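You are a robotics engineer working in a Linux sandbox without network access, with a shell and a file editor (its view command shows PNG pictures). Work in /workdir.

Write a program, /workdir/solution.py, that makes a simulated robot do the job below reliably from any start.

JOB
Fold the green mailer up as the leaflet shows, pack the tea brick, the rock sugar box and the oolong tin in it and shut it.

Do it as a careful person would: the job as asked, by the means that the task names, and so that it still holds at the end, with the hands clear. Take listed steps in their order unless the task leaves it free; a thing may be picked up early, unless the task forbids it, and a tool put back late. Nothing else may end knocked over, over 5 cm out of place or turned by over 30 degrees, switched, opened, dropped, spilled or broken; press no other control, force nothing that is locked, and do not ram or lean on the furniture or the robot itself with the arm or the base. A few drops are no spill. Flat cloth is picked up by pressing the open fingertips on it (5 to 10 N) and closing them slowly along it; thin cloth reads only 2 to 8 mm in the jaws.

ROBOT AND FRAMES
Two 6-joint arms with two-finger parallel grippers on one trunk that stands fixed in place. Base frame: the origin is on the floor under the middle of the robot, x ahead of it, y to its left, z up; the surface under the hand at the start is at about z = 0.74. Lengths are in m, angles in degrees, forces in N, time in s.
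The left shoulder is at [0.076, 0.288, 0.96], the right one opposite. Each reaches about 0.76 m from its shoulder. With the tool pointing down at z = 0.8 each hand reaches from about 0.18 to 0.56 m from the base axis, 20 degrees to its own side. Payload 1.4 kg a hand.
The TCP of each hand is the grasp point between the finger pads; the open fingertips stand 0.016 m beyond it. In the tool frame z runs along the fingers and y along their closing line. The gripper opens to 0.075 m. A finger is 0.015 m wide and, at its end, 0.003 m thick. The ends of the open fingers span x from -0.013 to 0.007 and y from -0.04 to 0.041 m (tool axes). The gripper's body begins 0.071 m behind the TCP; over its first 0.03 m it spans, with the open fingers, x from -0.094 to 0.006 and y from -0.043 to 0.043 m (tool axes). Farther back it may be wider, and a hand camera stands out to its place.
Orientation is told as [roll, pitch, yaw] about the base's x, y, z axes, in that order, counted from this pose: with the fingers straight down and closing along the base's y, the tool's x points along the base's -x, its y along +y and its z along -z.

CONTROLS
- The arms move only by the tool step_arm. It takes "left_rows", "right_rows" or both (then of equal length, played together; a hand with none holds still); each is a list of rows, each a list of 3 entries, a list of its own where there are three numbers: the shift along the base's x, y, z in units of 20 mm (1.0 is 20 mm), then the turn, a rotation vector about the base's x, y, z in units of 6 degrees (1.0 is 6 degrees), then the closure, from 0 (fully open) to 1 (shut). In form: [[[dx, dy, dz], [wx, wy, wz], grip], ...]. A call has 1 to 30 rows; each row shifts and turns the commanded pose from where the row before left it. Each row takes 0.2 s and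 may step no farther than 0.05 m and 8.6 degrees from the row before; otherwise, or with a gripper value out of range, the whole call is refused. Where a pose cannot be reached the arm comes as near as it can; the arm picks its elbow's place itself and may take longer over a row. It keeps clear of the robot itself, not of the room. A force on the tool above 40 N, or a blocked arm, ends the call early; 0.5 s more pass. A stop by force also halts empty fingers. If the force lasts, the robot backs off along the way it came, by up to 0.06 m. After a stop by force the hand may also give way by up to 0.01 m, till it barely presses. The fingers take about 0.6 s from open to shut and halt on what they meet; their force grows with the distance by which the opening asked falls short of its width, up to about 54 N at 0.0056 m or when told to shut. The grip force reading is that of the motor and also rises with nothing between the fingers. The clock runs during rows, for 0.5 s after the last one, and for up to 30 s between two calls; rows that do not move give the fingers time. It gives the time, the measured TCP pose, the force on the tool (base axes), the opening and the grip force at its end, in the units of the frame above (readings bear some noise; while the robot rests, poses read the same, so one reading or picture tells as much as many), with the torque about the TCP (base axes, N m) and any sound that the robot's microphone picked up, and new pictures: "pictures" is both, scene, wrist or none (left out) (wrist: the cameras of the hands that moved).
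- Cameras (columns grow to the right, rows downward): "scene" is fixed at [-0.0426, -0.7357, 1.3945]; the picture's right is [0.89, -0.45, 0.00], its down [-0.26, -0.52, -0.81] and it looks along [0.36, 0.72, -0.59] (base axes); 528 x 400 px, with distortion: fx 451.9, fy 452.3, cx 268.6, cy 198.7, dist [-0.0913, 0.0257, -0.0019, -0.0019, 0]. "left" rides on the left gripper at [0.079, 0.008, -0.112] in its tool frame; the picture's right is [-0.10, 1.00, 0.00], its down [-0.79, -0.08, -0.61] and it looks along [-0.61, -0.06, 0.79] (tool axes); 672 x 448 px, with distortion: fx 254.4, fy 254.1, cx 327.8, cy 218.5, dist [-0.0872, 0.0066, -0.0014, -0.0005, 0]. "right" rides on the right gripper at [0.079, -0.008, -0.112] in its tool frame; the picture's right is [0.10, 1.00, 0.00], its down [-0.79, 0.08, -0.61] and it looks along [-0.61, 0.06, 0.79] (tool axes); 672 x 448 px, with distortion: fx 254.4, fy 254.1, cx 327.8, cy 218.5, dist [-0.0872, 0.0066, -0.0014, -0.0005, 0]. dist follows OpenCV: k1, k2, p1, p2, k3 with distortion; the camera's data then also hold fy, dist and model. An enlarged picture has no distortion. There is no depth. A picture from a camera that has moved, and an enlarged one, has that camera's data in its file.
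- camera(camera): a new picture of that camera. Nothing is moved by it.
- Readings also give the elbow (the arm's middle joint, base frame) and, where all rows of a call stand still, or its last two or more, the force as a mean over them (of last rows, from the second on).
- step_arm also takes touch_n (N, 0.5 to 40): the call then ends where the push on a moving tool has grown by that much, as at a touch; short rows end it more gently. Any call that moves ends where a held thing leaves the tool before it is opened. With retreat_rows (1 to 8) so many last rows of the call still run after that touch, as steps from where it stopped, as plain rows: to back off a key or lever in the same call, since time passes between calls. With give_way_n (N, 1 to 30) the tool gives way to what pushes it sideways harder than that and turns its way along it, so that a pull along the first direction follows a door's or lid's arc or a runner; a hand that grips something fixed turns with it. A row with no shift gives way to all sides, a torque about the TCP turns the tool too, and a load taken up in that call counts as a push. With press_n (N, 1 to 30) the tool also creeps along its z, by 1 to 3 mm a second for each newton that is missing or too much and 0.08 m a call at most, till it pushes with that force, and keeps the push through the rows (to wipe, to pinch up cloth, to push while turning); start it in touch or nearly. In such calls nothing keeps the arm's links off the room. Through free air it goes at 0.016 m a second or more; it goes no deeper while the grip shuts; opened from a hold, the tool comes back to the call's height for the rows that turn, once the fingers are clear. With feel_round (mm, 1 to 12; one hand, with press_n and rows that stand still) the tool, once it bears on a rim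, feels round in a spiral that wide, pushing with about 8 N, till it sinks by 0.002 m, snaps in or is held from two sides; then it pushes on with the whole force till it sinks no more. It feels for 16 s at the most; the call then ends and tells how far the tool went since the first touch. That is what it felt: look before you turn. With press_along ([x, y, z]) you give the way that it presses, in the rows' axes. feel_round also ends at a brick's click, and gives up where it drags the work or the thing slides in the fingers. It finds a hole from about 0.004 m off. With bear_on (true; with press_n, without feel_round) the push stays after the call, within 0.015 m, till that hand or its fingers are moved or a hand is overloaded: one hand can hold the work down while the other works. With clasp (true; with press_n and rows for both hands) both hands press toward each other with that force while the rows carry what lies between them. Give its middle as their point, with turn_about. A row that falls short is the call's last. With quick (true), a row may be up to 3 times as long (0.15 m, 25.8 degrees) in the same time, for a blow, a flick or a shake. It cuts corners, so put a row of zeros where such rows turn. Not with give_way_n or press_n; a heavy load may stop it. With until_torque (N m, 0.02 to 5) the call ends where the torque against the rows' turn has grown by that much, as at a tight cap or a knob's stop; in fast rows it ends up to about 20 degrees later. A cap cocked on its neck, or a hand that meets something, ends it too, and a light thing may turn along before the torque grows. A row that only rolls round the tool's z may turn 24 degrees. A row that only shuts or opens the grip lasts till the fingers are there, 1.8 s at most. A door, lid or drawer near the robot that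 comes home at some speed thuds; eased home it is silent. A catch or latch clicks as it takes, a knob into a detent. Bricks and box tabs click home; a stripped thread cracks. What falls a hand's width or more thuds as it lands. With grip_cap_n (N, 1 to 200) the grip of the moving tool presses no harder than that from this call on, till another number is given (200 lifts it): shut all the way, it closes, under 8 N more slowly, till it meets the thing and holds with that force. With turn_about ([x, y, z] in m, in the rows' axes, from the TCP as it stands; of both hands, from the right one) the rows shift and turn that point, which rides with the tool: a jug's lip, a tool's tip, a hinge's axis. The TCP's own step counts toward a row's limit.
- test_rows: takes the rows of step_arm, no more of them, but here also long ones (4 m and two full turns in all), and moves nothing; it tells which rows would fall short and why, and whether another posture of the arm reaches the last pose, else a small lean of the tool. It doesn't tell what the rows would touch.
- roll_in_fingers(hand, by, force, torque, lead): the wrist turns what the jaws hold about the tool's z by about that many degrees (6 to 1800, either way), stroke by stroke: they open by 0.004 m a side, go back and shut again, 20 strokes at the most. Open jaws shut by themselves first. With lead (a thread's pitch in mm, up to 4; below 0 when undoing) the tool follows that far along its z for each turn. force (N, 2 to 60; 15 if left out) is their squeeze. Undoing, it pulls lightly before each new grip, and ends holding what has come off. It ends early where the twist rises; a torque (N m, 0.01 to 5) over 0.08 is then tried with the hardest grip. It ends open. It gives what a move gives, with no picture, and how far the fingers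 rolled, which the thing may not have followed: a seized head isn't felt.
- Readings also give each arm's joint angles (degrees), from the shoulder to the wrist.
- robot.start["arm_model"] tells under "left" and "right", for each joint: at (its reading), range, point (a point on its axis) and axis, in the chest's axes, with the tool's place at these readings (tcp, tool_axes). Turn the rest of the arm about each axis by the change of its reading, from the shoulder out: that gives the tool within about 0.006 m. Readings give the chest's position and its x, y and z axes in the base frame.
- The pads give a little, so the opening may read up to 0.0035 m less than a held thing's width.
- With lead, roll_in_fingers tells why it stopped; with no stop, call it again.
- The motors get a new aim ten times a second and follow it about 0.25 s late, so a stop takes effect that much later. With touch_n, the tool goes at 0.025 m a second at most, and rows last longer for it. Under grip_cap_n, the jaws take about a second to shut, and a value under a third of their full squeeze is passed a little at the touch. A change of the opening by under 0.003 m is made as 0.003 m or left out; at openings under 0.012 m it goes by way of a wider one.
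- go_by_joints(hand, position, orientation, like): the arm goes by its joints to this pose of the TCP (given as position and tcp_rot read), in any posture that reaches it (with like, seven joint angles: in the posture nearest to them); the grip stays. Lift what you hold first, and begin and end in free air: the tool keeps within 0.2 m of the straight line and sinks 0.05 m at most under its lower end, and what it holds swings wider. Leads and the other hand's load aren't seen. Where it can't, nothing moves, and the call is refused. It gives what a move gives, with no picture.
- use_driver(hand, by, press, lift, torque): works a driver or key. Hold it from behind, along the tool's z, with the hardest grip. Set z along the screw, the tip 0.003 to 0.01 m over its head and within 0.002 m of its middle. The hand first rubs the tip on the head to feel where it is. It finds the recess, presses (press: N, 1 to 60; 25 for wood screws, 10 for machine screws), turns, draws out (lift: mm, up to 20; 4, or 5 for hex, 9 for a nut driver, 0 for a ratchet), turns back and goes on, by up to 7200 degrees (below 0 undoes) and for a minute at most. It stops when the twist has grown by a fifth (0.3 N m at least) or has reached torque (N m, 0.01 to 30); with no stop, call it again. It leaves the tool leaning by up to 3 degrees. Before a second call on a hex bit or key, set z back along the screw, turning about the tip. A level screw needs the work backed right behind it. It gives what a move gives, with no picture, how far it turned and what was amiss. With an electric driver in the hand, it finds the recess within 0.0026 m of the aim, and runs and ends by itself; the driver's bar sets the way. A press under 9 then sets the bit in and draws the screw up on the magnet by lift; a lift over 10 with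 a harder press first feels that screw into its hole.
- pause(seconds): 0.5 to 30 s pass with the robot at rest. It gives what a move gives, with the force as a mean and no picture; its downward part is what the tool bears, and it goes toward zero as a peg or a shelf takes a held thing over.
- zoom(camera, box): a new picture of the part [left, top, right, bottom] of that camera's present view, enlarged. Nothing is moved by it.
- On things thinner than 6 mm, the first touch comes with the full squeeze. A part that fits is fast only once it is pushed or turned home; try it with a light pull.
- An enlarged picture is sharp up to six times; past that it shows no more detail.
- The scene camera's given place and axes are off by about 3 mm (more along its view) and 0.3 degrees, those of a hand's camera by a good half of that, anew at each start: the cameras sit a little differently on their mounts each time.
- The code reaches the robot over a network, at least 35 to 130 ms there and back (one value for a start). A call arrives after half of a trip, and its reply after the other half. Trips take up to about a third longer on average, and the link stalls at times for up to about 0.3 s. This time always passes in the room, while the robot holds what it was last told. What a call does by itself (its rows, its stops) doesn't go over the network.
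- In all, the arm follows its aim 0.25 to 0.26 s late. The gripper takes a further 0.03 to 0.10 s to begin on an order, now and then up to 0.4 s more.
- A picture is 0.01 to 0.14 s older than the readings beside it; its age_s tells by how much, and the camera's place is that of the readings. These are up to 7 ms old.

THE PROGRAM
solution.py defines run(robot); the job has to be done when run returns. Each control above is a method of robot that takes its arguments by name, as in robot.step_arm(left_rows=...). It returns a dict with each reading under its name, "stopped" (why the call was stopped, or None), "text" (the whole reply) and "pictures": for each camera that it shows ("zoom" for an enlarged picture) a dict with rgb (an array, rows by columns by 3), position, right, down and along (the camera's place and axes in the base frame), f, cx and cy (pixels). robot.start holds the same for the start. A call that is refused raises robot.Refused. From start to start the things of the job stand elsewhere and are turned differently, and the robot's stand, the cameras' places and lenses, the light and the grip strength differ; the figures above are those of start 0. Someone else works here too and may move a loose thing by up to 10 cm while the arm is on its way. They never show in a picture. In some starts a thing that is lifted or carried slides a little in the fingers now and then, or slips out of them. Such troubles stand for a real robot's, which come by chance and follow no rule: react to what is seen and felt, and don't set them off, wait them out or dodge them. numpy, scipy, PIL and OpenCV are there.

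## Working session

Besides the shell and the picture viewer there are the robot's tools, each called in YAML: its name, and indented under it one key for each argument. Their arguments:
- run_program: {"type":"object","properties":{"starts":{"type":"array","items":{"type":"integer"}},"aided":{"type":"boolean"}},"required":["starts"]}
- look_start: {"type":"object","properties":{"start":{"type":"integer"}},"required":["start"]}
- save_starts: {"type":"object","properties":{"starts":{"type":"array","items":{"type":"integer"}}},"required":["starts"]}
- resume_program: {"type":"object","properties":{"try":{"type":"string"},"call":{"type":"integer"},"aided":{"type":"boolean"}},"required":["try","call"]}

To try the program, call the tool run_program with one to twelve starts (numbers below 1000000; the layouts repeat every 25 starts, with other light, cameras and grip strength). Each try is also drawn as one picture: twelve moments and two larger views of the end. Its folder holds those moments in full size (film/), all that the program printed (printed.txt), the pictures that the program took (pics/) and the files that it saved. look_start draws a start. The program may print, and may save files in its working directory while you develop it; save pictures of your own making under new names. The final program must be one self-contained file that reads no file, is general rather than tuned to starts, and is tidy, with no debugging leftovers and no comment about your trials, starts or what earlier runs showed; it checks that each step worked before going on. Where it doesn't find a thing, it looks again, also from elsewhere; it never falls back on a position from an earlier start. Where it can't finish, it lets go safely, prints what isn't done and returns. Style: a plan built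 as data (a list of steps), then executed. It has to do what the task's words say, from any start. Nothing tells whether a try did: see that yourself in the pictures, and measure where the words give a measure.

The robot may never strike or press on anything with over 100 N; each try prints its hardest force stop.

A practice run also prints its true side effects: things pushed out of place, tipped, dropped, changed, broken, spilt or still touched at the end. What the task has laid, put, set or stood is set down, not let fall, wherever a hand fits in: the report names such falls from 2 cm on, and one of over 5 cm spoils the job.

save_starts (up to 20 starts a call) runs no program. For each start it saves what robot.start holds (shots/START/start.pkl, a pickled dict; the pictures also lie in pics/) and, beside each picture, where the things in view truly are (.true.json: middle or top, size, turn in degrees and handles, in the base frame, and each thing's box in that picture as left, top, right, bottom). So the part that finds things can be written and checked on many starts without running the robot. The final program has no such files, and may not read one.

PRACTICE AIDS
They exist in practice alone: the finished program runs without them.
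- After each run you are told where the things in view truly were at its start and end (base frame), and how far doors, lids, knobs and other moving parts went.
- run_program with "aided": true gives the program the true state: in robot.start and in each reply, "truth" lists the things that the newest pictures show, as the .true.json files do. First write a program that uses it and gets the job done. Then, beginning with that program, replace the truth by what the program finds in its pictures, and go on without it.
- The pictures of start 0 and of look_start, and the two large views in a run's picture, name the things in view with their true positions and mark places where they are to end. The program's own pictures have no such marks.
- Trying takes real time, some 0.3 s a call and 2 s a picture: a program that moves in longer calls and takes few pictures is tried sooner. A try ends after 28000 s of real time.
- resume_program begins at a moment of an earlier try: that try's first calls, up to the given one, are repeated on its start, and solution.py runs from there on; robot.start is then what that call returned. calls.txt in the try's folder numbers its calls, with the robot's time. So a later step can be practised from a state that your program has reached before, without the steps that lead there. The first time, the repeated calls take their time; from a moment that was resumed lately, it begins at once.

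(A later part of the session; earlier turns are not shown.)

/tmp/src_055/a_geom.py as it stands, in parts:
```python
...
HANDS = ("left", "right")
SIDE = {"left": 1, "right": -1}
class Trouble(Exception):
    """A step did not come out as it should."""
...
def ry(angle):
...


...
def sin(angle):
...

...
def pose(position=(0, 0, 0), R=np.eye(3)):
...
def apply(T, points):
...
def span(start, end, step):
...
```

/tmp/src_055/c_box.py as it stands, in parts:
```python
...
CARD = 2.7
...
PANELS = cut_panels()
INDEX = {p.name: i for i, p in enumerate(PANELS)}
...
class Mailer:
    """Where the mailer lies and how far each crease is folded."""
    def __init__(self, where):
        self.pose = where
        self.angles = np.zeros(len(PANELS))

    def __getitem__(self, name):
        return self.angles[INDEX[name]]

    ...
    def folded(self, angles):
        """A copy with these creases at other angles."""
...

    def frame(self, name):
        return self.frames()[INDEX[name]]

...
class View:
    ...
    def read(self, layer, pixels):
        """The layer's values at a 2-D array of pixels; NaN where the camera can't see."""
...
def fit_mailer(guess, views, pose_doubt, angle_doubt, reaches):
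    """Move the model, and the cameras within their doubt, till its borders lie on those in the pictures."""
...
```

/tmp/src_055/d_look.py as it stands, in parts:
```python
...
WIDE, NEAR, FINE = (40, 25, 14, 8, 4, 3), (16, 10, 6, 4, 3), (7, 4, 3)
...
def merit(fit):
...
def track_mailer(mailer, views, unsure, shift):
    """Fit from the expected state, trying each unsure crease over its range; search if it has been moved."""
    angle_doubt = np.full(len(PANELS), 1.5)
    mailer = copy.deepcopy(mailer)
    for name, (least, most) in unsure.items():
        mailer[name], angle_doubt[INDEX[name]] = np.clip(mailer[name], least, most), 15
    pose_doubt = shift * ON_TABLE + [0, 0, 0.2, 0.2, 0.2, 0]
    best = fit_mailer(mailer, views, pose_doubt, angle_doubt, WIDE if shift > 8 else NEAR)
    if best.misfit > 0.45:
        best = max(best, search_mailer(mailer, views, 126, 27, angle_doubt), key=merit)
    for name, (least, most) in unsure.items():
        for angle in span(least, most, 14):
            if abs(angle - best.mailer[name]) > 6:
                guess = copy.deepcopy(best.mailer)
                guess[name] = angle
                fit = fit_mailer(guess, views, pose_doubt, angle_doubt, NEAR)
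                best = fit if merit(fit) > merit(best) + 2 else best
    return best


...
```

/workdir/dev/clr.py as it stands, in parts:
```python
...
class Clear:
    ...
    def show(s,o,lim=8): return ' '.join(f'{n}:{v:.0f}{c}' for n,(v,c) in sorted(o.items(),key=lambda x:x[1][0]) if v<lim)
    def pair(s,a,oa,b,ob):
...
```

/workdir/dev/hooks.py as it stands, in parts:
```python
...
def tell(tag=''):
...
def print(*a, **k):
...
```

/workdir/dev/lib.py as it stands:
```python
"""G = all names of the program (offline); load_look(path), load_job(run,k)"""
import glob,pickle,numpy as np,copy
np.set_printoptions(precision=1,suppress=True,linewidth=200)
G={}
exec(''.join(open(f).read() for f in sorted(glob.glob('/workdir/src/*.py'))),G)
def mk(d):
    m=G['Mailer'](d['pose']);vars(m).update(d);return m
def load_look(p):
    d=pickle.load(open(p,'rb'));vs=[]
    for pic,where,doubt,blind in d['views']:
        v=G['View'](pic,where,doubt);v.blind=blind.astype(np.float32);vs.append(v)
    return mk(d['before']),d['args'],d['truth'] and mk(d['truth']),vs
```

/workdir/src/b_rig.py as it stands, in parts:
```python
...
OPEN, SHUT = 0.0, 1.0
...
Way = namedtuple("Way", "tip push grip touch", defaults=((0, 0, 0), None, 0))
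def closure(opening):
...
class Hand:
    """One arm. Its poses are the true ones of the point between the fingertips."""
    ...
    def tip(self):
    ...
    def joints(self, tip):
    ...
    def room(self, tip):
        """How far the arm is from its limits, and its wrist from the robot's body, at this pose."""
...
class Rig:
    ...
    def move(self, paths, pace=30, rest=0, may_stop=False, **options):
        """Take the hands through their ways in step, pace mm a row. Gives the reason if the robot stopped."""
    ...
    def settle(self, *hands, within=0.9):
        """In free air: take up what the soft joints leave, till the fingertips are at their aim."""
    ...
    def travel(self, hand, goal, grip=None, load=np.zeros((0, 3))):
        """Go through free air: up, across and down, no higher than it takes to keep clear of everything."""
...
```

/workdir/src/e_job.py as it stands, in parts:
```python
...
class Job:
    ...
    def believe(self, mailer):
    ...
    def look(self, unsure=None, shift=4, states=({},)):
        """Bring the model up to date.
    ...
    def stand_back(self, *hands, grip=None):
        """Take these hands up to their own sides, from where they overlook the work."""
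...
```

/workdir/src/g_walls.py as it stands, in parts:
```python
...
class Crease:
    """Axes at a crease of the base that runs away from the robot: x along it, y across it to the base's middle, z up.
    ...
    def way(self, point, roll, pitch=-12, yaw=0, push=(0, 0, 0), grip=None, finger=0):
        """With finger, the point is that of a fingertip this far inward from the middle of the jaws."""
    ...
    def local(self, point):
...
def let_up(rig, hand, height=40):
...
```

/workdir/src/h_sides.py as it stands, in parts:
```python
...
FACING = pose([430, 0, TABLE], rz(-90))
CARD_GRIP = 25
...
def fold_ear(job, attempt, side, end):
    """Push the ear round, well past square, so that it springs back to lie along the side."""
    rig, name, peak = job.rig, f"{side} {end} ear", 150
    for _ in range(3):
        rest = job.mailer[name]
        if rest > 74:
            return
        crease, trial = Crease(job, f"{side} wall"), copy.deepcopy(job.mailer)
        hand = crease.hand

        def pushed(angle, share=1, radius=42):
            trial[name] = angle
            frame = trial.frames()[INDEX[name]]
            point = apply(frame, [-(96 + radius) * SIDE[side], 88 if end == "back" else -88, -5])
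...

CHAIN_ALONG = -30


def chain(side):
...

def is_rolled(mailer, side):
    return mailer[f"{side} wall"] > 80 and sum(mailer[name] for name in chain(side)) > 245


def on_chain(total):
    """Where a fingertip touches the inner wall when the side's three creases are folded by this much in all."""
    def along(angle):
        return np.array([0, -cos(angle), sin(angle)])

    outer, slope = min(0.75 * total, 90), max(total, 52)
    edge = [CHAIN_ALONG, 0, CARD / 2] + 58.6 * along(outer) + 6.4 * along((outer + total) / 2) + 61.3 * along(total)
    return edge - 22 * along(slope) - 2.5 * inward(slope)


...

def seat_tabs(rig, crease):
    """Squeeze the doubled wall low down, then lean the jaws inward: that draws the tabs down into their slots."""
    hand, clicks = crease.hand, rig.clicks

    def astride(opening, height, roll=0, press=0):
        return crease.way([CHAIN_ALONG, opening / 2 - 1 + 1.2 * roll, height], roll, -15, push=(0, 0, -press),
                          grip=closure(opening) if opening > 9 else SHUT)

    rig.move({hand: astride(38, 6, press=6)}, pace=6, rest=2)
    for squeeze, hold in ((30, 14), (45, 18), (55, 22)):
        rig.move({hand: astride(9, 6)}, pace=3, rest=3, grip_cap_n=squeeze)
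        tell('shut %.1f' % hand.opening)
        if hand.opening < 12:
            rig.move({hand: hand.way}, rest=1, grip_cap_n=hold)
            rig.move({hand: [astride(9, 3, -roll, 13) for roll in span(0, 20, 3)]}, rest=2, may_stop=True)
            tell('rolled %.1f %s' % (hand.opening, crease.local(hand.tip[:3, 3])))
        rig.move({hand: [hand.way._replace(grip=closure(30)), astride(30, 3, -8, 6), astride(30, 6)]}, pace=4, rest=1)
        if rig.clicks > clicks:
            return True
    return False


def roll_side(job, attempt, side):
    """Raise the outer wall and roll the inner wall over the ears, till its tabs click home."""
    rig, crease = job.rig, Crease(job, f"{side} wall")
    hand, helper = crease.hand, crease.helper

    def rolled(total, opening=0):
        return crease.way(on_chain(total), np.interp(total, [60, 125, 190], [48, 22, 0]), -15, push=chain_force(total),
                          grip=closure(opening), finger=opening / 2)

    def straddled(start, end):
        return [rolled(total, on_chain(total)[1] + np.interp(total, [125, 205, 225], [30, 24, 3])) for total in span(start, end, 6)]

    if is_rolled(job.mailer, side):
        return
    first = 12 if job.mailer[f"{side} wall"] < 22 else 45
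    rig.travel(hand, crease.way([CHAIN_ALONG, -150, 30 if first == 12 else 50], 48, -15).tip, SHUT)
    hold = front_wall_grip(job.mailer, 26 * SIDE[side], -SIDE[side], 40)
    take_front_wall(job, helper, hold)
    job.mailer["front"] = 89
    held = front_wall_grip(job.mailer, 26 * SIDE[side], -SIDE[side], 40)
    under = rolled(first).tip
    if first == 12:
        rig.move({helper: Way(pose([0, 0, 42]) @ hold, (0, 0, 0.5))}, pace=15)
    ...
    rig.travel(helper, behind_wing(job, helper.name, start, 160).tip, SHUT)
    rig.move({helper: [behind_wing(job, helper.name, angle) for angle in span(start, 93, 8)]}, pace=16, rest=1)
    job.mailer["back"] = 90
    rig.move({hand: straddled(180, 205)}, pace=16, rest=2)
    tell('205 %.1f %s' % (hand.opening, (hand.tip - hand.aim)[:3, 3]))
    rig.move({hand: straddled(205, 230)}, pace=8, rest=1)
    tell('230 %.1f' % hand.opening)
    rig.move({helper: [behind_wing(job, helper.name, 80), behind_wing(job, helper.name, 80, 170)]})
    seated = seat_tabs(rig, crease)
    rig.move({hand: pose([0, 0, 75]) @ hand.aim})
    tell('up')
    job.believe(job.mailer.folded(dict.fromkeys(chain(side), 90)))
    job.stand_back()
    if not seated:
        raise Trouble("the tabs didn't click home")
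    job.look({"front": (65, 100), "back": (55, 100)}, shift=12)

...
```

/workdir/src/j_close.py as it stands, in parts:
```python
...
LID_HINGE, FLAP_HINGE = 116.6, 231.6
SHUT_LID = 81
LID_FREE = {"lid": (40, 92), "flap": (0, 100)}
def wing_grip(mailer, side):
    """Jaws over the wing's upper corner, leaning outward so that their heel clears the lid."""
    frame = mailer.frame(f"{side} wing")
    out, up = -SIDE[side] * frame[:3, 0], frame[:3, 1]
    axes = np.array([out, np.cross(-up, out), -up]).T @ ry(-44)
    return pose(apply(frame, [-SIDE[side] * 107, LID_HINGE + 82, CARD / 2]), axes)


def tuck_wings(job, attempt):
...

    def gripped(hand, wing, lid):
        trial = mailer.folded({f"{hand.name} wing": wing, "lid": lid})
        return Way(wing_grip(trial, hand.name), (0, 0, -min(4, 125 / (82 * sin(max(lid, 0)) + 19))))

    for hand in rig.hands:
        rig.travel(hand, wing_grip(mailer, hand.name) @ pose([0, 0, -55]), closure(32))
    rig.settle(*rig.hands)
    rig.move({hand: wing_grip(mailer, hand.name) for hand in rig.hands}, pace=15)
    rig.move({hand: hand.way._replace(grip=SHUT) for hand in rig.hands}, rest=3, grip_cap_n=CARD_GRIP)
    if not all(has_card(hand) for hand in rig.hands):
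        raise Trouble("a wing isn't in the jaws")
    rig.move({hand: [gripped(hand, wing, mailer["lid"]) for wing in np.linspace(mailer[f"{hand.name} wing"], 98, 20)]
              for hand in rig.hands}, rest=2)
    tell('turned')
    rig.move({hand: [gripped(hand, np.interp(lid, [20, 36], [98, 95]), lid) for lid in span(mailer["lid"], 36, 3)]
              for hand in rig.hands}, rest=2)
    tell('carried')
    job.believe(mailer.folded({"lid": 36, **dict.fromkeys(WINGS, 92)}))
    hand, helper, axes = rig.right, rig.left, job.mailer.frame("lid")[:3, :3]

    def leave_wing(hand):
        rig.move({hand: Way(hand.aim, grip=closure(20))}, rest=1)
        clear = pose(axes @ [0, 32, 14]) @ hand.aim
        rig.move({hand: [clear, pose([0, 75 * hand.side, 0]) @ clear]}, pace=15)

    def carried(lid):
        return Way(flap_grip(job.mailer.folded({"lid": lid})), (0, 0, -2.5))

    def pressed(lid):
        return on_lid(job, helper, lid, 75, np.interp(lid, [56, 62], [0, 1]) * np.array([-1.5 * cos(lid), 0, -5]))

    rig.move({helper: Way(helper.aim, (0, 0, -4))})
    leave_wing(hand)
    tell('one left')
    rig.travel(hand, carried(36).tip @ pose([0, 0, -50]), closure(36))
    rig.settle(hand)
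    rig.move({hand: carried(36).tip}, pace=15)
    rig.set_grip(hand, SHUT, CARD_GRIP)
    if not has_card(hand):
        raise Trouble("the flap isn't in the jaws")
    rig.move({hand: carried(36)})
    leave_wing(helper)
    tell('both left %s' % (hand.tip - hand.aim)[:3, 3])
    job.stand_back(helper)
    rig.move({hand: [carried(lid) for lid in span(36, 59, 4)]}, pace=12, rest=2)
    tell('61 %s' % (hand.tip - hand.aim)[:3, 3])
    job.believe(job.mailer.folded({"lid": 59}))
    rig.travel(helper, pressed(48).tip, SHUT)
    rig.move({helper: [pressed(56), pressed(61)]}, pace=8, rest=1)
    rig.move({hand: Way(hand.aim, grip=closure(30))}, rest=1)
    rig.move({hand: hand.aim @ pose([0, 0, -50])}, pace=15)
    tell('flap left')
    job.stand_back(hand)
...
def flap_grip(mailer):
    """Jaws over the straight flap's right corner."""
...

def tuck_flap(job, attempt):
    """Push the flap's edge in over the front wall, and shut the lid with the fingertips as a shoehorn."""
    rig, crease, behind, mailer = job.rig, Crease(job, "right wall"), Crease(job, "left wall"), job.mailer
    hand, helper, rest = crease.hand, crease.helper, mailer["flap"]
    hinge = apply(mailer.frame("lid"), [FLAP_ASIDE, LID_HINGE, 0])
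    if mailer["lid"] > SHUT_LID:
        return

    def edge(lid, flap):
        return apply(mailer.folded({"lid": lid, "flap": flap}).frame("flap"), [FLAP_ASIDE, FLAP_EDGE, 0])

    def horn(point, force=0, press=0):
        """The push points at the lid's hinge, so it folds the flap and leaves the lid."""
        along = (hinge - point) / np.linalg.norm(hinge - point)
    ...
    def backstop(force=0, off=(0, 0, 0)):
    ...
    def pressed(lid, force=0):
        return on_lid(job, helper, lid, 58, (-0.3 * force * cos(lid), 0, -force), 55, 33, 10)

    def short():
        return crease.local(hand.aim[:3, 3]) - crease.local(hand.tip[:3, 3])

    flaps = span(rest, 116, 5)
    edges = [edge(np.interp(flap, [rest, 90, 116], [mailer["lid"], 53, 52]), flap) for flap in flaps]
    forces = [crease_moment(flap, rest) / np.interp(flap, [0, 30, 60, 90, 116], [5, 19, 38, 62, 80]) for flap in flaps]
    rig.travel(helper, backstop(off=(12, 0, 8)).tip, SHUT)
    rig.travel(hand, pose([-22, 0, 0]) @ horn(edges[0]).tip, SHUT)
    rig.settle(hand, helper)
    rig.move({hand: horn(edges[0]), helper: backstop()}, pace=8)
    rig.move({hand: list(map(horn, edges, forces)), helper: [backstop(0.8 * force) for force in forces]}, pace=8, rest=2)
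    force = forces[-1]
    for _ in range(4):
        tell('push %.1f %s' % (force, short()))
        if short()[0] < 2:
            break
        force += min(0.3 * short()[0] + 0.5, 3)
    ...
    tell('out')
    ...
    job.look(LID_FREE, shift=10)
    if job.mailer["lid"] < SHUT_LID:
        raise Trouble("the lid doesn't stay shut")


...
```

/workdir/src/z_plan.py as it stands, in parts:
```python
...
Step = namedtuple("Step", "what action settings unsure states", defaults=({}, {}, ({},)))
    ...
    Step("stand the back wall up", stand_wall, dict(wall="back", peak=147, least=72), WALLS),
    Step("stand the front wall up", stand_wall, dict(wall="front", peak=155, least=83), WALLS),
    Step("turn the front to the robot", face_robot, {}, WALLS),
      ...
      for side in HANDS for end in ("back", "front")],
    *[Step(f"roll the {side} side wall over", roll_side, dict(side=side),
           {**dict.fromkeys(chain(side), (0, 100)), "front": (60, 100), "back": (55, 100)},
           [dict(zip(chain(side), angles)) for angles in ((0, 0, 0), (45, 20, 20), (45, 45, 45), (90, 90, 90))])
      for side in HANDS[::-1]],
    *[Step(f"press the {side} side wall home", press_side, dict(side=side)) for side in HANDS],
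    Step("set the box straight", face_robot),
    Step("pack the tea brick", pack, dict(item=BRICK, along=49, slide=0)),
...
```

```bash
cd /workdir; cat > /tmp/q2.py <<'E'
import sys;sys.path.insert(0,'/workdir/dev')
from lib import *
from clr import Clear
globals().update(G)
C=Clear(G)
m=Mailer(FACING.copy())
for n in INDEX:
    if n not in('base','lid','flap'): m[n]=90
H={}
for n in HANDS:
    h=Hand.__new__(Hand);h.name=n;h.side=SIDE[n];h.offset=np.zeros(6);h.opening=3;H[n]=h
for lid in (30,36,40,44,48,52):
    t=m.folded({'lid':lid,'left wing':95,'right wing':95})
    a,b=wing_grip(t,'left'),wing_grip(t,'right')
    print(lid,'room %.0f'%H['left'].room(a),H['left'].joints(a),C.show(C(t,a,3,skip=('left wing',)),15),'|',C.show(C(t,a,20,skip=('left wing',)),15),C.pair(a,3,b,3))
    f=flap_grip(t);print('   flap',H['right'].room(f),C.pair(a,3,f,36),C.pair(a,20,f,3), C.pair(pose(t.frame('lid')[:3,:3]@[0,32,14])@a,20,f,3))
E
python3 /tmp/q2.py; grep -n "turned\|carried\|one left\|both left\| 61 \|flap left" runs/05[0-5]_start1/printed.txt | cut -c1-170
```

```text
30 room 21 [ 46.8  21.7 143.8 -51.1 137.8  21.1] flap:11F lid:12f | flap:10F lid:11f (np.float64(72.41175824557166), np.float64(161.61199409458612))
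   flap 11.225036455844133 (np.float64(64.14031976878167), np.float64(275.38645453898954)) (np.float64(67.67371484857266), np.float64(275.38645453898954)) (np.float64(77.40062666571372), np.float64(282.803701891631))
36 room 16 [ 48.9  29.2 147.4 -70.3 141.3  15.8] flap:11F lid:12f | flap:10F lid:11f (np.float64(72.41175824557168), np.float64(161.61199409458612))
   flap 11.753020961076118 (np.float64(64.14031976878165), np.float64(275.38645453898954)) (np.float64(67.67371484857276), np.float64(275.38645453898954)) (np.float64(77.4006266657136), np.float64(282.803701891631))
40 room 4 [ 50.2  35.8 148.5 -84.1 143.3  11.5] flap:11F lid:12f | flap:10F lid:11f (np.float64(72.4117582455717), np.float64(161.61199409458612))
   flap 12.246254458061728 (np.float64(64.14031976878178), np.float64(275.3864545389896)) (np.float64(67.67371484857266), np.float64(275.3864545389896)) (np.float64(77.40062666571373), np.float64(282.803701891631))
44 room -10 [ 51.3  43.5 148.3 -98.1 144.8   6.5] table:4t flap:11F lid:12f | table:4t flap:10F lid:11f (np.float64(72.41175824557172), np.float64(161.61199409458612))
   flap 12.858392772412259 (np.float64(64.14031976878155), np.float64(275.38645453898954)) (np.float64(67.67371484857273), np.float64(275.38645453898954)) (np.float64(77.40062666571372), np.float64(282.80370189163096))
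48 room -24 [  52.3   51.6  146.8 -111.7  145.7    0.9] table:-11t flap:11F lid:12f | table:-11t flap:10F lid:11f (np.float64(72.41175824557172), np.float64(161.61199409458612))
   flap 13.593434288982763 (np.float64(64.14031976878168), np.float64(275.38645453898954)) (np.float64(67.67371484857269), np.float64(275.38645453898954)) (np.float64(77.40062666571373), np.float64(282.80370189163096))
52 room -36 [  53.1   59.5  144.  -124.1  146.1   -4.9] table:-27t flap:11F lid:12f | table:-27t flap:10F lid:11f (np.float64(72.41175824557163), np.float64(161.61199409458607))
   flap 14.454036077251104 (np.float64(64.14031976878164), np.float64(275.38645453898954)) (np.float64(67.6737148485727), np.float64(275.38645453898954)) (np.float64(77.40062666571362), np.float64(282.803701891631))
runs/050_start1/printed.txt:2:#447 turned T@434.0,6.0,-90.0 t0 fr=90 ba=90 li=-4 LFE=90 LBE=90 LW=90 LT=87 LI=92 LG=97 RFE=90 RBE=90 RW=90 RT=93 RI=86 RG=96 ~fr,LFE,LBE,R
runs/050_start1/printed.txt:3:#450 carried T@435.0,5.0,-89.0 t0 fr=90 ba=90 li=35 LFE=90 LBE=90 LW=90 LT=87 LI=92 LG=94 RFE=90 RBE=90 RW=90 RT=93 RI=86 RG=94 ~fr,ba,LFE,R
runs/050_start1/printed.txt:6:#455 one left T@435.0,5.0,-89.0 t0 fr=90 ba=90 li=35 LFE=90 LBE=90 LW=90 LT=87 LI=92 LG=94 RFE=90 RBE=90 RW=90 RT=93 RI=86 RG=85 ~ba,LFE,LBE
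runs/050_start1/printed.txt:10:#465 both left [-1.8 -2.8 -0.1] T@399.0,-16.0,-97.0 t0 fr=90 ba=91 li=18 LFE=90 LBE=90 LW=90 LT=87 LI=92 LG=54 RFE=90 RBE=90 RW=90 RT=93 RI
runs/051_start1/printed.txt:2:#447 turned T@433.0,6.0,-91.0 t0 fr=90 ba=90 li=-4 LFE=90 LBE=90 LW=90 LT=87 LI=92 LG=98 RFE=90 RBE=90 RW=90 RT=93 RI=86 RG=96 ~fr,LFE,LBE,R
runs/051_start1/printed.txt:3:#450 carried T@435.0,5.0,-89.0 t0 fr=90 ba=90 li=35 LFE=90 LBE=90 LW=90 LT=87 LI=92 LG=93 RFE=90 RBE=90 RW=90 RT=93 RI=86 RG=95 ~fr,ba,LFE,R
runs/051_start1/printed.txt:4:#454 one left T@435.0,5.0,-89.0 t0 fr=90 ba=90 li=35 LFE=90 LBE=90 LW=90 LT=87 LI=92 LG=93 RFE=90 RBE=90 RW=90 RT=93 RI=86 RG=86 ~ba,LFE,LBE
runs/051_start1/printed.txt:6:#465 both left [ 2.  -0.6 -3.1] T@435.0,5.0,-89.0 t0 fr=90 ba=91 li=35 LFE=90 LBE=90 LW=90 LT=87 LI=92 LG=86 RFE=90 RBE=90 RW=90 RT=93 RI=86
runs/051_start1/printed.txt:7:#468 61 [ 1.3 -2.  -0.3] T@434.0,5.0,-89.0 t0 fr=90 ba=91 li=58 LFE=90 LBE=90 LW=90 LT=87 LI=92 LG=88 RFE=90 RBE=90 RW=90 RT=93 RI=86 RG=88 
runs/051_start1/printed.txt:8:#474 flap left T@434.0,4.0,-89.0 t0 fr=90 ba=91 li=63 LFE=90 LBE=90 LW=90 LT=87 LI=92 LG=88 RFE=90 RBE=90 RW=90 RT=93 RI=86 RG=88 ~LFE,LBE,R
runs/055_start1/printed.txt:20:#520 turned T@435,6,-90 LG=97 RG=96
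runs/055_start1/printed.txt:21:#523 carried T@437,5,-89 li=35 LG=93 RG=94
runs/055_start1/printed.txt:22:#527 one left T@437,5,-89 RG=85
runs/055_start1/printed.txt:24:#538 both left [ 2.7  2.7 -0.7] T@437,6,-89 LG=86
runs/055_start1/printed.txt:25:#541 61 [1.9 1.7 0.4] T@437,6,-89 li=58 LG=88 RG=88
runs/055_start1/printed.txt:26:#547 flap left T@437,6,-89 li=62
```

```bash
cd /workdir; cp -r src /tmp/src_056; python3 - <<'E'
import re
def sub(f,a,b):
    s=open(f).read();assert s.count(a)==1,(f,a,s.count(a));open(f,'w').write(s.replace(a,b))
sub('src/c_box.py','''        self.angles = np.zeros(len(PANELS))

''','''        self.angles = np.zeros(len(PANELS))
        self.locked = set()

''')
sub('src/c_box.py','''    def frame(self, name):''','''    def lock(self, names):
        """These creases are held square from now on."""
        self.locked |= set(names)
        for name in names:
            self[name] = 90

    def frame(self, name):''')
sub('src/d_look.py','''    angle_doubt = np.full(len(PANELS), 1.5)
    mailer = copy.deepcopy(mailer)
''','''    angle_doubt = np.array([0 if p.name in mailer.locked else 1.5 for p in PANELS])
    unsure = {name: limits for name, limits in unsure.items() if name not in mailer.locked}
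    mailer = copy.deepcopy(mailer)
''')
sub('src/d_look.py','''    for name, (least, most) in unsure.items():
        for angle in span(least, most, 14):
            if abs(angle - best.mailer[name]) > 6:
                guess = copy.deepcopy(best.mailer)
                guess[name] = angle
                fit = fit_mailer(guess, views, pose_doubt, angle_doubt, NEAR)
                best = fit if merit(fit) > merit(best) + 2 else best
    return best
''','''    for name, (least, most) in unsure.items():
        fits = [fit_mailer(best.mailer.folded({name: angle}), views, pose_doubt, angle_doubt, NEAR)
                for angle in span(least, most, 14) if abs(angle - best.mailer[name]) > 6]
        best = max([best] + fits, key=lambda fit: merit(fit) - abs(fit.mailer[name] - mailer[name]) / 4)
    return best
''')
sub('src/z_plan.py','peak=155, least=83','peak=155, least=73')
sub('src/h_sides.py','if rest > 74:','if rest > 68:')
# sides
s=open('src/h_sides.py').read()
a=s.index('def seat_tabs');b=s.index('def roll_side')
s=s[:a]+'''def seat_tabs(rig, crease, attempt):
    """Squeeze the doubled wall low down, then lean the jaws inward: that draws the tabs down toward their slots."""
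    hand, clicks = crease.hand, rig.clicks

    def astride(opening, height, roll=0, press=0):
        return crease.way([CHAIN_ALONG, opening / 2 - 1 + 1.2 * roll, height], roll, -15, push=(0, 0, -press),
                          grip=closure(opening) if opening > 9 else SHUT)

    rig.move({hand: astride(38, 6, press=6)}, pace=6, rest=2)
    for squeeze, hold in SQUEEZES[:2 + attempt]:
        rig.move({hand: astride(9, 6)}, pace=3, rest=3, grip_cap_n=squeeze)
        tell('shut %.1f' % hand.opening)
        if hand.opening < 12:
            rig.move({hand: hand.way}, rest=1, grip_cap_n=hold)
            rig.move({hand: [astride(9, 3, -roll, 13) for roll in span(0, 20, 3)]}, rest=2, may_stop=True)
            tell('rolled %.1f %s' % (hand.opening, crease.local(hand.tip[:3, 3])))
        rig.move({hand: [hand.way._replace(grip=closure(30)), astride(30, 3, -8, 6), astride(30, 6)]}, pace=4, rest=1)
        tell('open')
        if rig.clicks > clicks:
            break


'''+s[b:]
s=s.replace('CHAIN_ALONG = -30\n','CHAIN_ALONG = -30\nSQUEEZES = [(30, 14), (45, 18), (55, 22)]     # to shut the doubled wall, and to hold it while the jaws lean\n')
a=s.index('    seated = seat_tabs')
s=s[:a]+'''    seat_tabs(rig, crease, attempt)
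    rig.move({hand: pose([0, 0, 75]) @ hand.aim})
    tell('up')
    job.believe(job.mailer.folded(dict(zip(chain(side), (90, 80, 100)))))
    job.stand_back()
    job.look({"front": (65, 100), "back": (55, 100)}, shift=12)


def press_ridge(job, side):
    """Press on the inner corner of the side wall's ridge, so that its tabs sit deep."""
    rig, crease = job.rig, Crease(job, f"{side} wall")
    hand, ridge = crease.hand, crease.way([-10, 6, 62], -6, -10, 90).tip
    rig.travel(hand, pose([0, 0, 15]) @ ridge, closure(40))
    rig.settle(hand)
    rig.move({hand: [ridge, Way(ridge, (0, 0, -20))]}, pace=6, rest=2)
    tell('ridge %s' % (hand.tip - hand.aim)[:3, 3])
    let_up(rig, hand)
    job.stand_back(hand)


def lock_side(job, attempt, side):
    """Roll the side wall over its ears and press it home, till its tabs have clicked."""
    if not attempt:
        job.rig.clicks = 0
    if not job.rig.clicks:
        roll_side(job, attempt, side)
    press_ridge(job, side)
    if not job.rig.clicks:
        raise Trouble("the tabs didn't click home")
    job.mailer.lock(chain(side) + [f"{side} front ear", f"{side} back ear", "front", "back"])
'''
s=s.replace('''    """Raise the outer wall and roll the inner wall over the ears, till its tabs click home."""''','''    """Raise the outer wall and roll the inner wall over the ears."""''')
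s=s.replace('''    if is_rolled(job.mailer, side):
        return
''','')
a=s.index('def is_rolled');b=s.index('def on_chain');s=s[:a]+s[b:]
open('src/h_sides.py','w').write(s)
sub('src/z_plan.py','Step(f"roll the {side} side wall over", roll_side,','Step(f"roll the {side} side wall over till it clicks", lock_side,')
sub('src/z_plan.py','''    *[Step(f"press the {side} side wall home", press_side, dict(side=side)) for side in HANDS],
''','')
sub('src/z_plan.py','(45, 45, 45), (90, 90, 90))','(45, 45, 45), (90, 80, 100))')
# wings
sub('src/j_close.py','SHUT_LID = 81','SHUT_LID = 79\nWINGS_IN = 40      # the lid\'s angle at which the side walls keep the wings in')
sub('src/j_close.py','@ ry(-44)\n    return pose(apply(frame, [-SIDE[side] * 107, LID_HINGE + 82, CARD / 2]), axes)','@ ry(-38)\n    return pose(apply(frame, [-SIDE[side] * 113, LID_HINGE + 82, CARD / 2]), axes)')
sub('src/j_close.py','''    def gripped(hand, wing, lid):
        trial = mailer.folded({f"{hand.name} wing": wing, "lid": lid})
        return Way(wing_grip(trial, hand.name), (0, 0, -min(4, 125 / (82 * sin(max(lid, 0)) + 19))))
''','''    def gripped(hand, wing, lid):
        trial = mailer.folded({f"{hand.name} wing": wing, "lid": lid})
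        return Way(wing_grip(trial, hand.name), (0, 0, -min(4.5, 175 / (82 * sin(max(lid, 0)) + 25))))
''')
sub('src/j_close.py','''for hand in rig.hands}, rest=3, grip_cap_n=CARD_GRIP)''','''for hand in rig.hands}, rest=3, grip_cap_n=1.5 * CARD_GRIP)''')
sub('src/j_close.py','''np.interp(lid, [20, 36], [98, 95]), lid) for lid in span(mailer["lid"], 36, 3)]''','''np.interp(lid, [20, 36], [98, 95]), lid) for lid in span(mailer["lid"], WINGS_IN, 3)]''')
sub('src/j_close.py',"tell('carried')","tell('carried %s %s' % tuple((hand.tip - hand.aim)[:3, 3] for hand in rig.hands))")
s=open('src/j_close.py').read()
s=s.replace('{"lid": 36, **','{"lid": WINGS_IN, **').replace('carried(36)','carried(WINGS_IN)').replace('span(36, 59, 4)','span(WINGS_IN, 59, 4)')
s=s.replace('[0, 30, 60, 90, 116], [5, 19, 38, 62, 80]','[0, 30, 60, 90, 116], [5, 19, 33, 47, 68]').replace('backstop(0.8 * force)','backstop(force)')
s=s.replace('''    rig.move({hand: list(map(horn, edges, forces)),''','''    rig.move({hand: list(map(horn, edges, forces, np.interp(flaps, [80, 110], [-1.5, 0]))),''')
s=s.replace('''    if job.mailer["lid"] < SHUT_LID:''','''    if not is_shut(job.mailer):''').replace('''    if mailer["lid"] > SHUT_LID:''','''    if is_shut(mailer):''')
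s=s.replace('''def tuck_flap(job''','''def is_shut(mailer):
    return mailer["lid"] > SHUT_LID and mailer["flap"] > SHUT_LID


def tuck_flap(job''')
open('src/j_close.py','w').write(s)
E
sed -i 's/for lid in (30,36,40,44,48,52)/for lid in (-5,15,30,36,40,44)/' /tmp/q2.py; python3 /tmp/q2.py | cut -c1-200
```

```text
-5 room 55 [ 32.4  26.2  94.   32.7 109.6  32.5] flap:8F | flap:7F (np.float64(72.75777359658349), np.float64(162.95357001928787))
   flap 12.199525375918668 (np.float64(64.3655656760798), np.float64(274.113912116422)) (np.float64(71.06944623195156), np.float64(274.113912116422)) (np.float64(76.49115421281289), np.float64(281.858
15 room 40 [ 39.9  14.7 124.3  -2.7 123.5  31.6] flap:8F | flap:7F (np.float64(72.75777359658349), np.float64(162.95357001928787))
   flap 10.89534830983753 (np.float64(64.36556567607981), np.float64(274.113912116422)) (np.float64(71.06944623195156), np.float64(274.113912116422)) (np.float64(76.49115421281289), np.float64(281.858
30 room 23 [ 46.   17.5 141.2 -36.8 134.7  26.3] flap:8F | flap:7F (np.float64(72.75777359658349), np.float64(162.9535700192879))
   flap 11.225036455844133 (np.float64(64.3655656760798), np.float64(274.11391211642206)) (np.float64(71.06944623195156), np.float64(274.11391211642206)) (np.float64(76.49115421281283), np.float64(281
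36 room 17 [ 48.3  23.  146.  -54.2 138.7  22.2] flap:8F | flap:7F (np.float64(72.75777359658352), np.float64(162.9535700192879))
   flap 11.753020961076118 (np.float64(64.36556567607985), np.float64(274.11391211642206)) (np.float64(71.06944623195162), np.float64(274.11391211642206)) (np.float64(76.49115421281293), np.float64(28
40 room 14 [ 49.7  28.5 148.2 -67.1 141.2  18.7] flap:8F | flap:7F (np.float64(72.75777359658348), np.float64(162.9535700192879))
   flap 12.246254458061728 (np.float64(64.36556567607968), np.float64(274.11391211642206)) (np.float64(71.06944623195145), np.float64(274.11391211642206)) (np.float64(76.49115421281277), np.float64(28
44 room 7 [ 50.9  35.2 149.3 -80.9 143.3  14.5] flap:8F table:13t | flap:7F table:13t (np.float64(72.75777359658349), np.float64(162.9535700192879))
   flap 12.858392772412259 (np.float64(64.3655656760798), np.float64(274.11391211642206)) (np.float64(71.06944623195156), np.float64(274.11391211642206)) (np.float64(76.49115421281294), np.float64(281
```

```bash
cd /workdir; python3 dev/build.py
```

```text
(no output)
```

run_program:
  starts: [0,2,3,4]
  aided: true

```text
start 0: the program ran to its end; ended at 641 s after 289 calls; force stops 0; side effects: none; picture: runs/057_start0/film.png
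truly, at the start (base frame, m): green mailer middle [0.4, -0.02, 0.741], turned -37.0 degrees; tea brick middle [0.267, -0.202, 0.749], turned -67.0 degrees; green mailer inside top [0.402, -0.017, 0.743], turned -37.0 degrees; rock sugar box middle [0.354, -0.346, 0.75], turned 63.0 degrees; oolong tin middle [0.271, 0.373, 0.75], turned -1.0 degrees; green mailer left back ear middle [0.354, 0.122, 0.741], turned to 0.0 degrees (shut 90.0, open 0.0); green mailer left outer wall middle [0.297, 0.056, 0.741], turned to -0.0 degrees (shut 90.0, open 0.0); green mailer left wall top middle [0.271, 0.075, 0.741], turned to 0.0 degrees (shut 90.0, open 0.0); green mailer left inner wall middle [0.246, 0.094, 0.741], turned to 0.0 degrees (shut 90.0, open 0.0); green mailer back wall middle [0.452, 0.051, 0.741], turned to -0.0 degrees (shut 90.0, open 0.0); green mailer left front ear middle [0.251, -0.018, 0.741], turned to -0.0 degrees (shut 90.0, open 0.0); green mailer left lid wing middle [0.417, 0.185, 0.741], turned to 0.0 degrees (shut 90.0, open 0.0); green mailer front wall middle [0.347, -0.091, 0.741], turned to 0.0 degrees (shut 90.0, open 0.0); green mailer lid middle [0.504, 0.12, 0.741], turned to -0.0 degrees (shut 90.0, open 0.0); green mailer right back ear middle [0.548, -0.023, 0.741], turned to 0.0 degrees (shut 90.0, open 0.0); green mailer tuck flap middle [0.553, 0.186, 0.741], turned to -0.0 degrees (shut 90.0, open 0.0)
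truly, at the end (base frame, m): green mailer middle [0.405, -0.011, 0.742], turned -18.0 degrees; tea brick middle [0.453, -0.386, 0.749], turned 178.0 degrees; green mailer inside top [0.406, -0.007, 0.743], turned -18.0 degrees; rock sugar box middle [0.354, -0.346, 0.75], turned 63.0 degrees; oolong tin middle [0.271, 0.373, 0.75], turned -1.0 degrees; green mailer front wall middle [0.378, -0.095, 0.742], turned to 0.0 degrees (shut 90.0, open 0.0); green mailer lid middle [0.457, 0.155, 0.741], turned to 0.0 degrees (shut 90.0, open 0.0); green mailer back wall middle [0.431, 0.073, 0.742], turned to -0.0 degrees (shut 90.0, open 0.0); green mailer left lid wing middle [0.354, 0.189, 0.742], turned to 0.1 degrees (shut 90.0, open 0.0); green mailer left back ear middle [0.316, 0.108, 0.742], turned to 0.0 degrees (shut 90.0, open 0.0); green mailer right front ear middle [0.494, -0.13, 0.742], turned to 0.0 degrees (shut 90.0, open 0.0); green mailer right outer wall middle [0.526, -0.049, 0.742], turned to 0.0 degrees (shut 90.0, open 0.0); green mailer tuck flap middle [0.482, 0.234, 0.742], turned to 0.0 degrees (shut 90.0, open 0.0); green mailer left front ear middle [0.263, -0.057, 0.742], turned to 0.0 degrees (shut 90.0, open 0.0); green mailer right wall top middle [0.557, -0.059, 0.742], turned to -0.0 degrees (shut 90.0, open 0.0); green mailer left outer wall middle [0.283, 0.027, 0.742], turned to 0.0 degrees (shut 90.0, open 0.0)
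truly, parts that move: green mailer left back ear turns from 90 (shut) to 0 (open) degrees: 0 at the start, 0 to 0 on the way, 0 at the end; green mailer left outer wall turns from 90 (shut) to 0 (open) degrees: -0 at the start, -0 to 0.1 on the way, 0 at the end; green mailer left wall top turns from 90 (shut) to 0 (open) degrees: 0 at the start, 0 to 0 on the way, -0 at the end; green mailer left inner wall turns from 90 (shut) to 0 (open) degrees: 0 at the start, 0 to 0 on the way, -0 at the end; green mailer back wall turns from 90 (shut) to 0 (open) degrees: -0 at the start, -0 to -0 on the way, -0 at the end; green mailer left front ear turns from 90 (shut) to 0 (open) degrees: -0 at the start, -0 to -0 on the way, 0 at the end; green mailer left lid wing turns from 90 (shut) to 0 (open) degrees: 0 at the start, 0 to 0.1 on the way, 0.1 at the end; green mailer front wall turns from 90 (shut) to 0 (open) degrees: 0 at the start, 0 to 0 on the way, 0 at the end
lay the blank straight: the blank doesn't come to lie straight
lay the blank straight: the blank doesn't come to lie straight
lay the blank straight: the blank doesn't come to lie straight
FAILED at 3 lay the blank straight
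END

start 2: the program ran to its end; ended at 751 s after 353 calls; force stops 0; side effects: none; picture: runs/057_start2/film.png
truly, at the start (base frame, m): green mailer middle [0.373, 0.136, 0.741], turned -124.0 degrees; tea brick middle [0.568, -0.159, 0.749], turned -163.0 degrees; green mailer inside top [0.376, 0.134, 0.743], turned -124.0 degrees; rock sugar box middle [0.437, -0.325, 0.75], turned 177.0 degrees; oolong tin middle [0.417, 0.387, 0.75], turned 107.0 degrees; green mailer front wall middle [0.3, 0.185, 0.741], turned to 0.0 degrees (shut 90.0, open 0.0); green mailer right front ear middle [0.233, 0.084, 0.741], turned to -0.0 degrees (shut 90.0, open 0.0); green mailer right outer wall middle [0.302, 0.03, 0.741], turned to -0.0 degrees (shut 90.0, open 0.0); green mailer right inner wall middle [0.266, -0.023, 0.741], turned to 0.0 degrees (shut 90.0, open 0.0); green mailer left front ear middle [0.368, 0.285, 0.741], turned to -0.0 degrees (shut 90.0, open 0.0); green mailer right wall top middle [0.284, 0.003, 0.741], turned to 0.0 degrees (shut 90.0, open 0.0); green mailer back wall middle [0.446, 0.087, 0.741], turned to -0.0 degrees (shut 90.0, open 0.0); green mailer left outer wall middle [0.443, 0.242, 0.741], turned to -0.0 degrees (shut 90.0, open 0.0); green mailer right back ear middle [0.378, -0.012, 0.741], turned to 0.0 degrees (shut 90.0, open 0.0); green mailer left wall top middle [0.461, 0.269, 0.741], turned to 0.0 degrees (shut 90.0, open 0.0); green mailer left back ear middle [0.512, 0.189, 0.741], turned to 0.0 degrees (shut 90.0, open 0.0)
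truly, at the end (base frame, m): green mailer middle [0.409, -0.014, 0.742], turned -165.0 degrees; tea brick middle [0.497, -0.384, 0.749], turned 179.0 degrees; green mailer inside top [0.41, -0.018, 0.743], turned -165.0 degrees; rock sugar box middle [0.394, -0.381, 0.75], turned 179.0 degrees; oolong tin middle [0.41, 0.429, 0.75], turned 8.0 degrees; green mailer front wall middle [0.386, 0.071, 0.742], turned to 0.0 degrees (shut 90.0, open 0.0); green mailer back wall middle [0.431, -0.099, 0.742], turned to -0.0 degrees (shut 90.0, open 0.0); green mailer lid middle [0.453, -0.182, 0.742], turned to -0.0 degrees (shut 90.0, open 0.0); green mailer right lid wing middle [0.349, -0.211, 0.742], turned to 0.1 degrees (shut 90.0, open 0.0); green mailer right back ear middle [0.314, -0.128, 0.742], turned to 0.1 degrees (shut 90.0, open 0.0); green mailer left front ear middle [0.503, 0.101, 0.742], turned to 0.0 degrees (shut 90.0, open 0.0); green mailer left outer wall middle [0.532, 0.019, 0.742], turned to 0.0 degrees (shut 90.0, open 0.0); green mailer tuck flap middle [0.474, -0.262, 0.742], turned to 0.0 degrees (shut 90.0, open 0.0); green mailer right front ear middle [0.269, 0.039, 0.742], turned to 0.0 degrees (shut 90.0, open 0.0); green mailer left wall top middle [0.563, 0.027, 0.742], turned to 0.0 degrees (shut 90.0, open 0.0); green mailer right outer wall middle [0.285, -0.046, 0.742], turned to 0.0 degrees (shut 90.0, open 0.0)
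truly, parts that move: green mailer front wall turns from 90 (shut) to 0 (open) degrees: 0 at the start, 0 to 0 on the way, 0 at the end; green mailer right front ear turns from 90 (shut) to 0 (open) degrees: -0 at the start, -0 to -0 on the way, 0 at the end; green mailer right outer wall turns from 90 (shut) to 0 (open) degrees: -0 at the start, -0 to 0.1 on the way, 0 at the end; green mailer right inner wall turns from 90 (shut) to 0 (open) degrees: 0 at the start, 0 to 0 on the way, -0 at the end; green mailer left front ear turns from 90 (shut) to 0 (open) degrees: -0 at the start, -0 to -0 on the way, 0 at the end; green mailer right wall top turns from 90 (shut) to 0 (open) degrees: 0 at the start, 0 to 0 on the way, -0 at the end; green mailer back wall turns from 90 (shut) to 0 (open) degrees: -0 at the start, -0 to -0 on the way, -0 at the end; green mailer left outer wall turns from 90 (shut) to 0 (open) degrees: -0 at the start, -0 to -0 on the way, 0 at the end
set aside what is in the way: the arm stopped: stopped in row 1 (right hand): the held thing left the tool; the commanded pose is now the measured one
lay the blank straight: the blank doesn't come to lie straight
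lay the blank straight: the blank doesn't come to lie straight
lay the blank straight: the blank doesn't come to lie straight
FAILED at 3 lay the blank straight
END

start 3: the program ran to its end; ended at 701 s after 326 calls; force stops 0; side effects: none; picture: runs/057_start3/film.png
truly, at the start (base frame, m): green mailer middle [0.333, -0.035, 0.741], turned -59.0 degrees; tea brick middle [0.303, -0.259, 0.749], turned -54.0 degrees; green mailer inside top [0.337, -0.033, 0.743], turned -59.0 degrees; rock sugar box middle [0.617, -0.127, 0.75], turned -76.0 degrees; oolong tin middle [0.358, 0.308, 0.75], turned 122.0 degrees; green mailer right front ear middle [0.321, -0.183, 0.741], turned to -0.0 degrees (shut 90.0, open 0.0); green mailer right wall top middle [0.415, -0.172, 0.741], turned to 0.0 degrees (shut 90.0, open 0.0); green mailer right outer wall middle [0.399, -0.144, 0.741], turned to -0.0 degrees (shut 90.0, open 0.0); green mailer right inner wall middle [0.432, -0.199, 0.741], turned to 0.0 degrees (shut 90.0, open 0.0); green mailer left outer wall middle [0.268, 0.075, 0.741], turned to -0.0 degrees (shut 90.0, open 0.0); green mailer left wall top middle [0.251, 0.102, 0.741], turned to 0.0 degrees (shut 90.0, open 0.0); green mailer left inner wall middle [0.235, 0.13, 0.741], turned to 0.0 degrees (shut 90.0, open 0.0); green mailer left front ear middle [0.197, 0.024, 0.741], turned to -0.0 degrees (shut 90.0, open 0.0); green mailer front wall middle [0.258, -0.08, 0.741], turned to 0.0 degrees (shut 90.0, open 0.0); green mailer left back ear middle [0.345, 0.114, 0.741], turned to 0.0 degrees (shut 90.0, open 0.0); green mailer right back ear middle [0.47, -0.094, 0.741], turned to 0.0 degrees (shut 90.0, open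 0.0)
truly, at the end (base frame, m): green mailer middle [0.389, 0.008, 0.742], turned -15.0 degrees; tea brick middle [0.391, -0.367, 0.749], turned 1.0 degrees; green mailer inside top [0.39, 0.012, 0.743], turned -15.0 degrees; rock sugar box middle [0.494, -0.369, 0.75], turned -180.0 degrees; oolong tin middle [0.376, 0.377, 0.75], turned -165.0 degrees; green mailer front wall middle [0.366, -0.077, 0.742], turned to 0.1 degrees (shut 90.0, open 0.0); green mailer lid middle [0.434, 0.177, 0.742], turned to 0.0 degrees (shut 90.0, open 0.0); green mailer back wall middle [0.412, 0.093, 0.742], turned to -0.0 degrees (shut 90.0, open 0.0); green mailer left lid wing middle [0.33, 0.206, 0.742], turned to 0.1 degrees (shut 90.0, open 0.0); green mailer left back ear middle [0.294, 0.123, 0.742], turned to 0.1 degrees (shut 90.0, open 0.0); green mailer right front ear middle [0.483, -0.107, 0.742], turned to 0.0 degrees (shut 90.0, open 0.0); green mailer right outer wall middle [0.512, -0.025, 0.742], turned to 0.0 degrees (shut 90.0, open 0.0); green mailer tuck flap middle [0.456, 0.257, 0.742], turned to 0.0 degrees (shut 90.0, open 0.0); green mailer right wall top middle [0.543, -0.033, 0.742], turned to -0.0 degrees (shut 90.0, open 0.0); green mailer left outer wall middle [0.266, 0.041, 0.742], turned to 0.0 degrees (shut 90.0, open 0.0); green mailer left front ear middle [0.249, -0.044, 0.742], turned to 0.0 degrees (shut 90.0, open 0.0)
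truly, parts that move: green mailer right front ear turns from 90 (shut) to 0 (open) degrees: -0 at the start, -0 to -0 on the way, 0 at the end; green mailer right wall top turns from 90 (shut) to 0 (open) degrees: 0 at the start, 0 to 0 on the way, -0 at the end; green mailer right outer wall turns from 90 (shut) to 0 (open) degrees: -0 at the start, -0 to 0.1 on the way, 0 at the end; green mailer right inner wall turns from 90 (shut) to 0 (open) degrees: 0 at the start, 0 to 0 on the way, -0 at the end; green mailer left outer wall turns from 90 (shut) to 0 (open) degrees: -0 at the start, -0 to 0.1 on the way, 0 at the end; green mailer left wall top turns from 90 (shut) to 0 (open) degrees: 0 at the start, 0 to 0 on the way, -0 at the end; green mailer left inner wall turns from 90 (shut) to 0 (open) degrees: 0 at the start, 0 to 0 on the way, -0 at the end; green mailer left front ear turns from 90 (shut) to 0 (open) degrees: -0 at the start, -0 to -0 on the way, 0 at the end
lay the blank straight: the blank doesn't come to lie straight
lay the blank straight: the blank doesn't come to lie straight
lay the blank straight: the blank doesn't come to lie straight
FAILED at 3 lay the blank straight
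END

start 4: the program ran to its end; ended at 730 s after 350 calls; force stops 0; side effects: none; picture: runs/057_start4/film.png
truly, at the start (base frame, m): green mailer middle [0.446, 0.029, 0.741], turned -128.0 degrees; tea brick middle [0.437, -0.287, 0.749], turned -113.0 degrees; green mailer inside top [0.449, 0.027, 0.743], turned -128.0 degrees; rock sugar box middle [0.363, -0.252, 0.75], turned 88.0 degrees; oolong tin middle [0.494, 0.299, 0.75], turned -98.0 degrees; green mailer right inner wall middle [0.329, -0.123, 0.741], turned to 0.0 degrees (shut 90.0, open 0.0); green mailer right wall top middle [0.348, -0.097, 0.741], turned to 0.0 degrees (shut 90.0, open 0.0); green mailer right outer wall middle [0.368, -0.072, 0.741], turned to -0.0 degrees (shut 90.0, open 0.0); green mailer right front ear middle [0.303, -0.014, 0.741], turned to -0.0 degrees (shut 90.0, open 0.0); green mailer right back ear middle [0.441, -0.119, 0.741], turned to 0.0 degrees (shut 90.0, open 0.0); green mailer front wall middle [0.376, 0.083, 0.741], turned to 0.0 degrees (shut 90.0, open 0.0); green mailer right lid wing middle [0.519, -0.163, 0.741], turned to 0.0 degrees (shut 90.0, open 0.0); green mailer back wall middle [0.516, -0.024, 0.741], turned to -0.0 degrees (shut 90.0, open 0.0); green mailer left front ear middle [0.451, 0.178, 0.741], turned to -0.0 degrees (shut 90.0, open 0.0); green mailer lid middle [0.584, -0.077, 0.741], turned to -0.0 degrees (shut 90.0, open 0.0); green mailer left outer wall middle [0.523, 0.131, 0.741], turned to -0.0 degrees (shut 90.0, open 0.0)
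truly, at the end (base frame, m): green mailer middle [0.399, -0.015, 0.742], turned -166.0 degrees; tea brick middle [0.38, -0.383, 0.749], turned 178.0 degrees; green mailer inside top [0.4, -0.019, 0.743], turned -166.0 degrees; rock sugar box middle [0.485, -0.386, 0.75], turned -3.0 degrees; oolong tin middle [0.41, 0.359, 0.75], turned 166.0 degrees; green mailer front wall middle [0.377, 0.07, 0.742], turned to 0.0 degrees (shut 90.0, open 0.0); green mailer back wall middle [0.421, -0.101, 0.742], turned to -0.0 degrees (shut 90.0, open 0.0); green mailer lid middle [0.442, -0.184, 0.742], turned to 0.0 degrees (shut 90.0, open 0.0); green mailer right lid wing middle [0.338, -0.212, 0.742], turned to 0.1 degrees (shut 90.0, open 0.0); green mailer right back ear middle [0.303, -0.129, 0.742], turned to 0.1 degrees (shut 90.0, open 0.0); green mailer left front ear middle [0.495, 0.099, 0.742], turned to 0.0 degrees (shut 90.0, open 0.0); green mailer left outer wall middle [0.522, 0.017, 0.742], turned to 0.0 degrees (shut 90.0, open 0.0); green mailer tuck flap middle [0.463, -0.264, 0.742], turned to 0.0 degrees (shut 90.0, open 0.0); green mailer right front ear middle [0.26, 0.039, 0.742], turned to 0.0 degrees (shut 90.0, open 0.0); green mailer left wall top middle [0.554, 0.025, 0.742], turned to -0.0 degrees (shut 90.0, open 0.0); green mailer right outer wall middle [0.275, -0.047, 0.742], turned to 0.0 degrees (shut 90.0, open 0.0)
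truly, parts that move: green mailer right inner wall turns from 90 (shut) to 0 (open) degrees: 0 at the start, 0 to 0 on the way, -0 at the end; green mailer right wall top turns from 90 (shut) to 0 (open) degrees: 0 at the start, 0 to 0 on the way, 0 at the end; green mailer right outer wall turns from 90 (shut) to 0 (open) degrees: -0 at the start, -0 to 0.1 on the way, 0 at the end; green mailer right front ear turns from 90 (shut) to 0 (open) degrees: -0 at the start, -0 to -0 on the way, 0 at the end; green mailer right back ear turns from 90 (shut) to 0 (open) degrees: 0 at the start, 0 to 0.1 on the way, 0.1 at the end; green mailer front wall turns from 90 (shut) to 0 (open) degrees: 0 at the start, 0 to 0 on the way, 0 at the end; green mailer right lid wing turns from 90 (shut) to 0 (open) degrees: 0 at the start, 0 to 0.1 on the way, 0.1 at the end; green mailer back wall turns from 90 (shut) to 0 (open) degrees: -0 at the start, -0 to -0 on the way, -0 at the end
set aside what is in the way: the arm stopped: stopped in row 10 (right hand): the held thing left the tool; the commanded pose is now the measured one
lay the blank straight: the blank doesn't come to lie straight
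lay the blank straight: the blank doesn't come to lie straight
lay the blank straight: the blank doesn't come to lie straight
FAILED at 3 lay the blank straight
END
```

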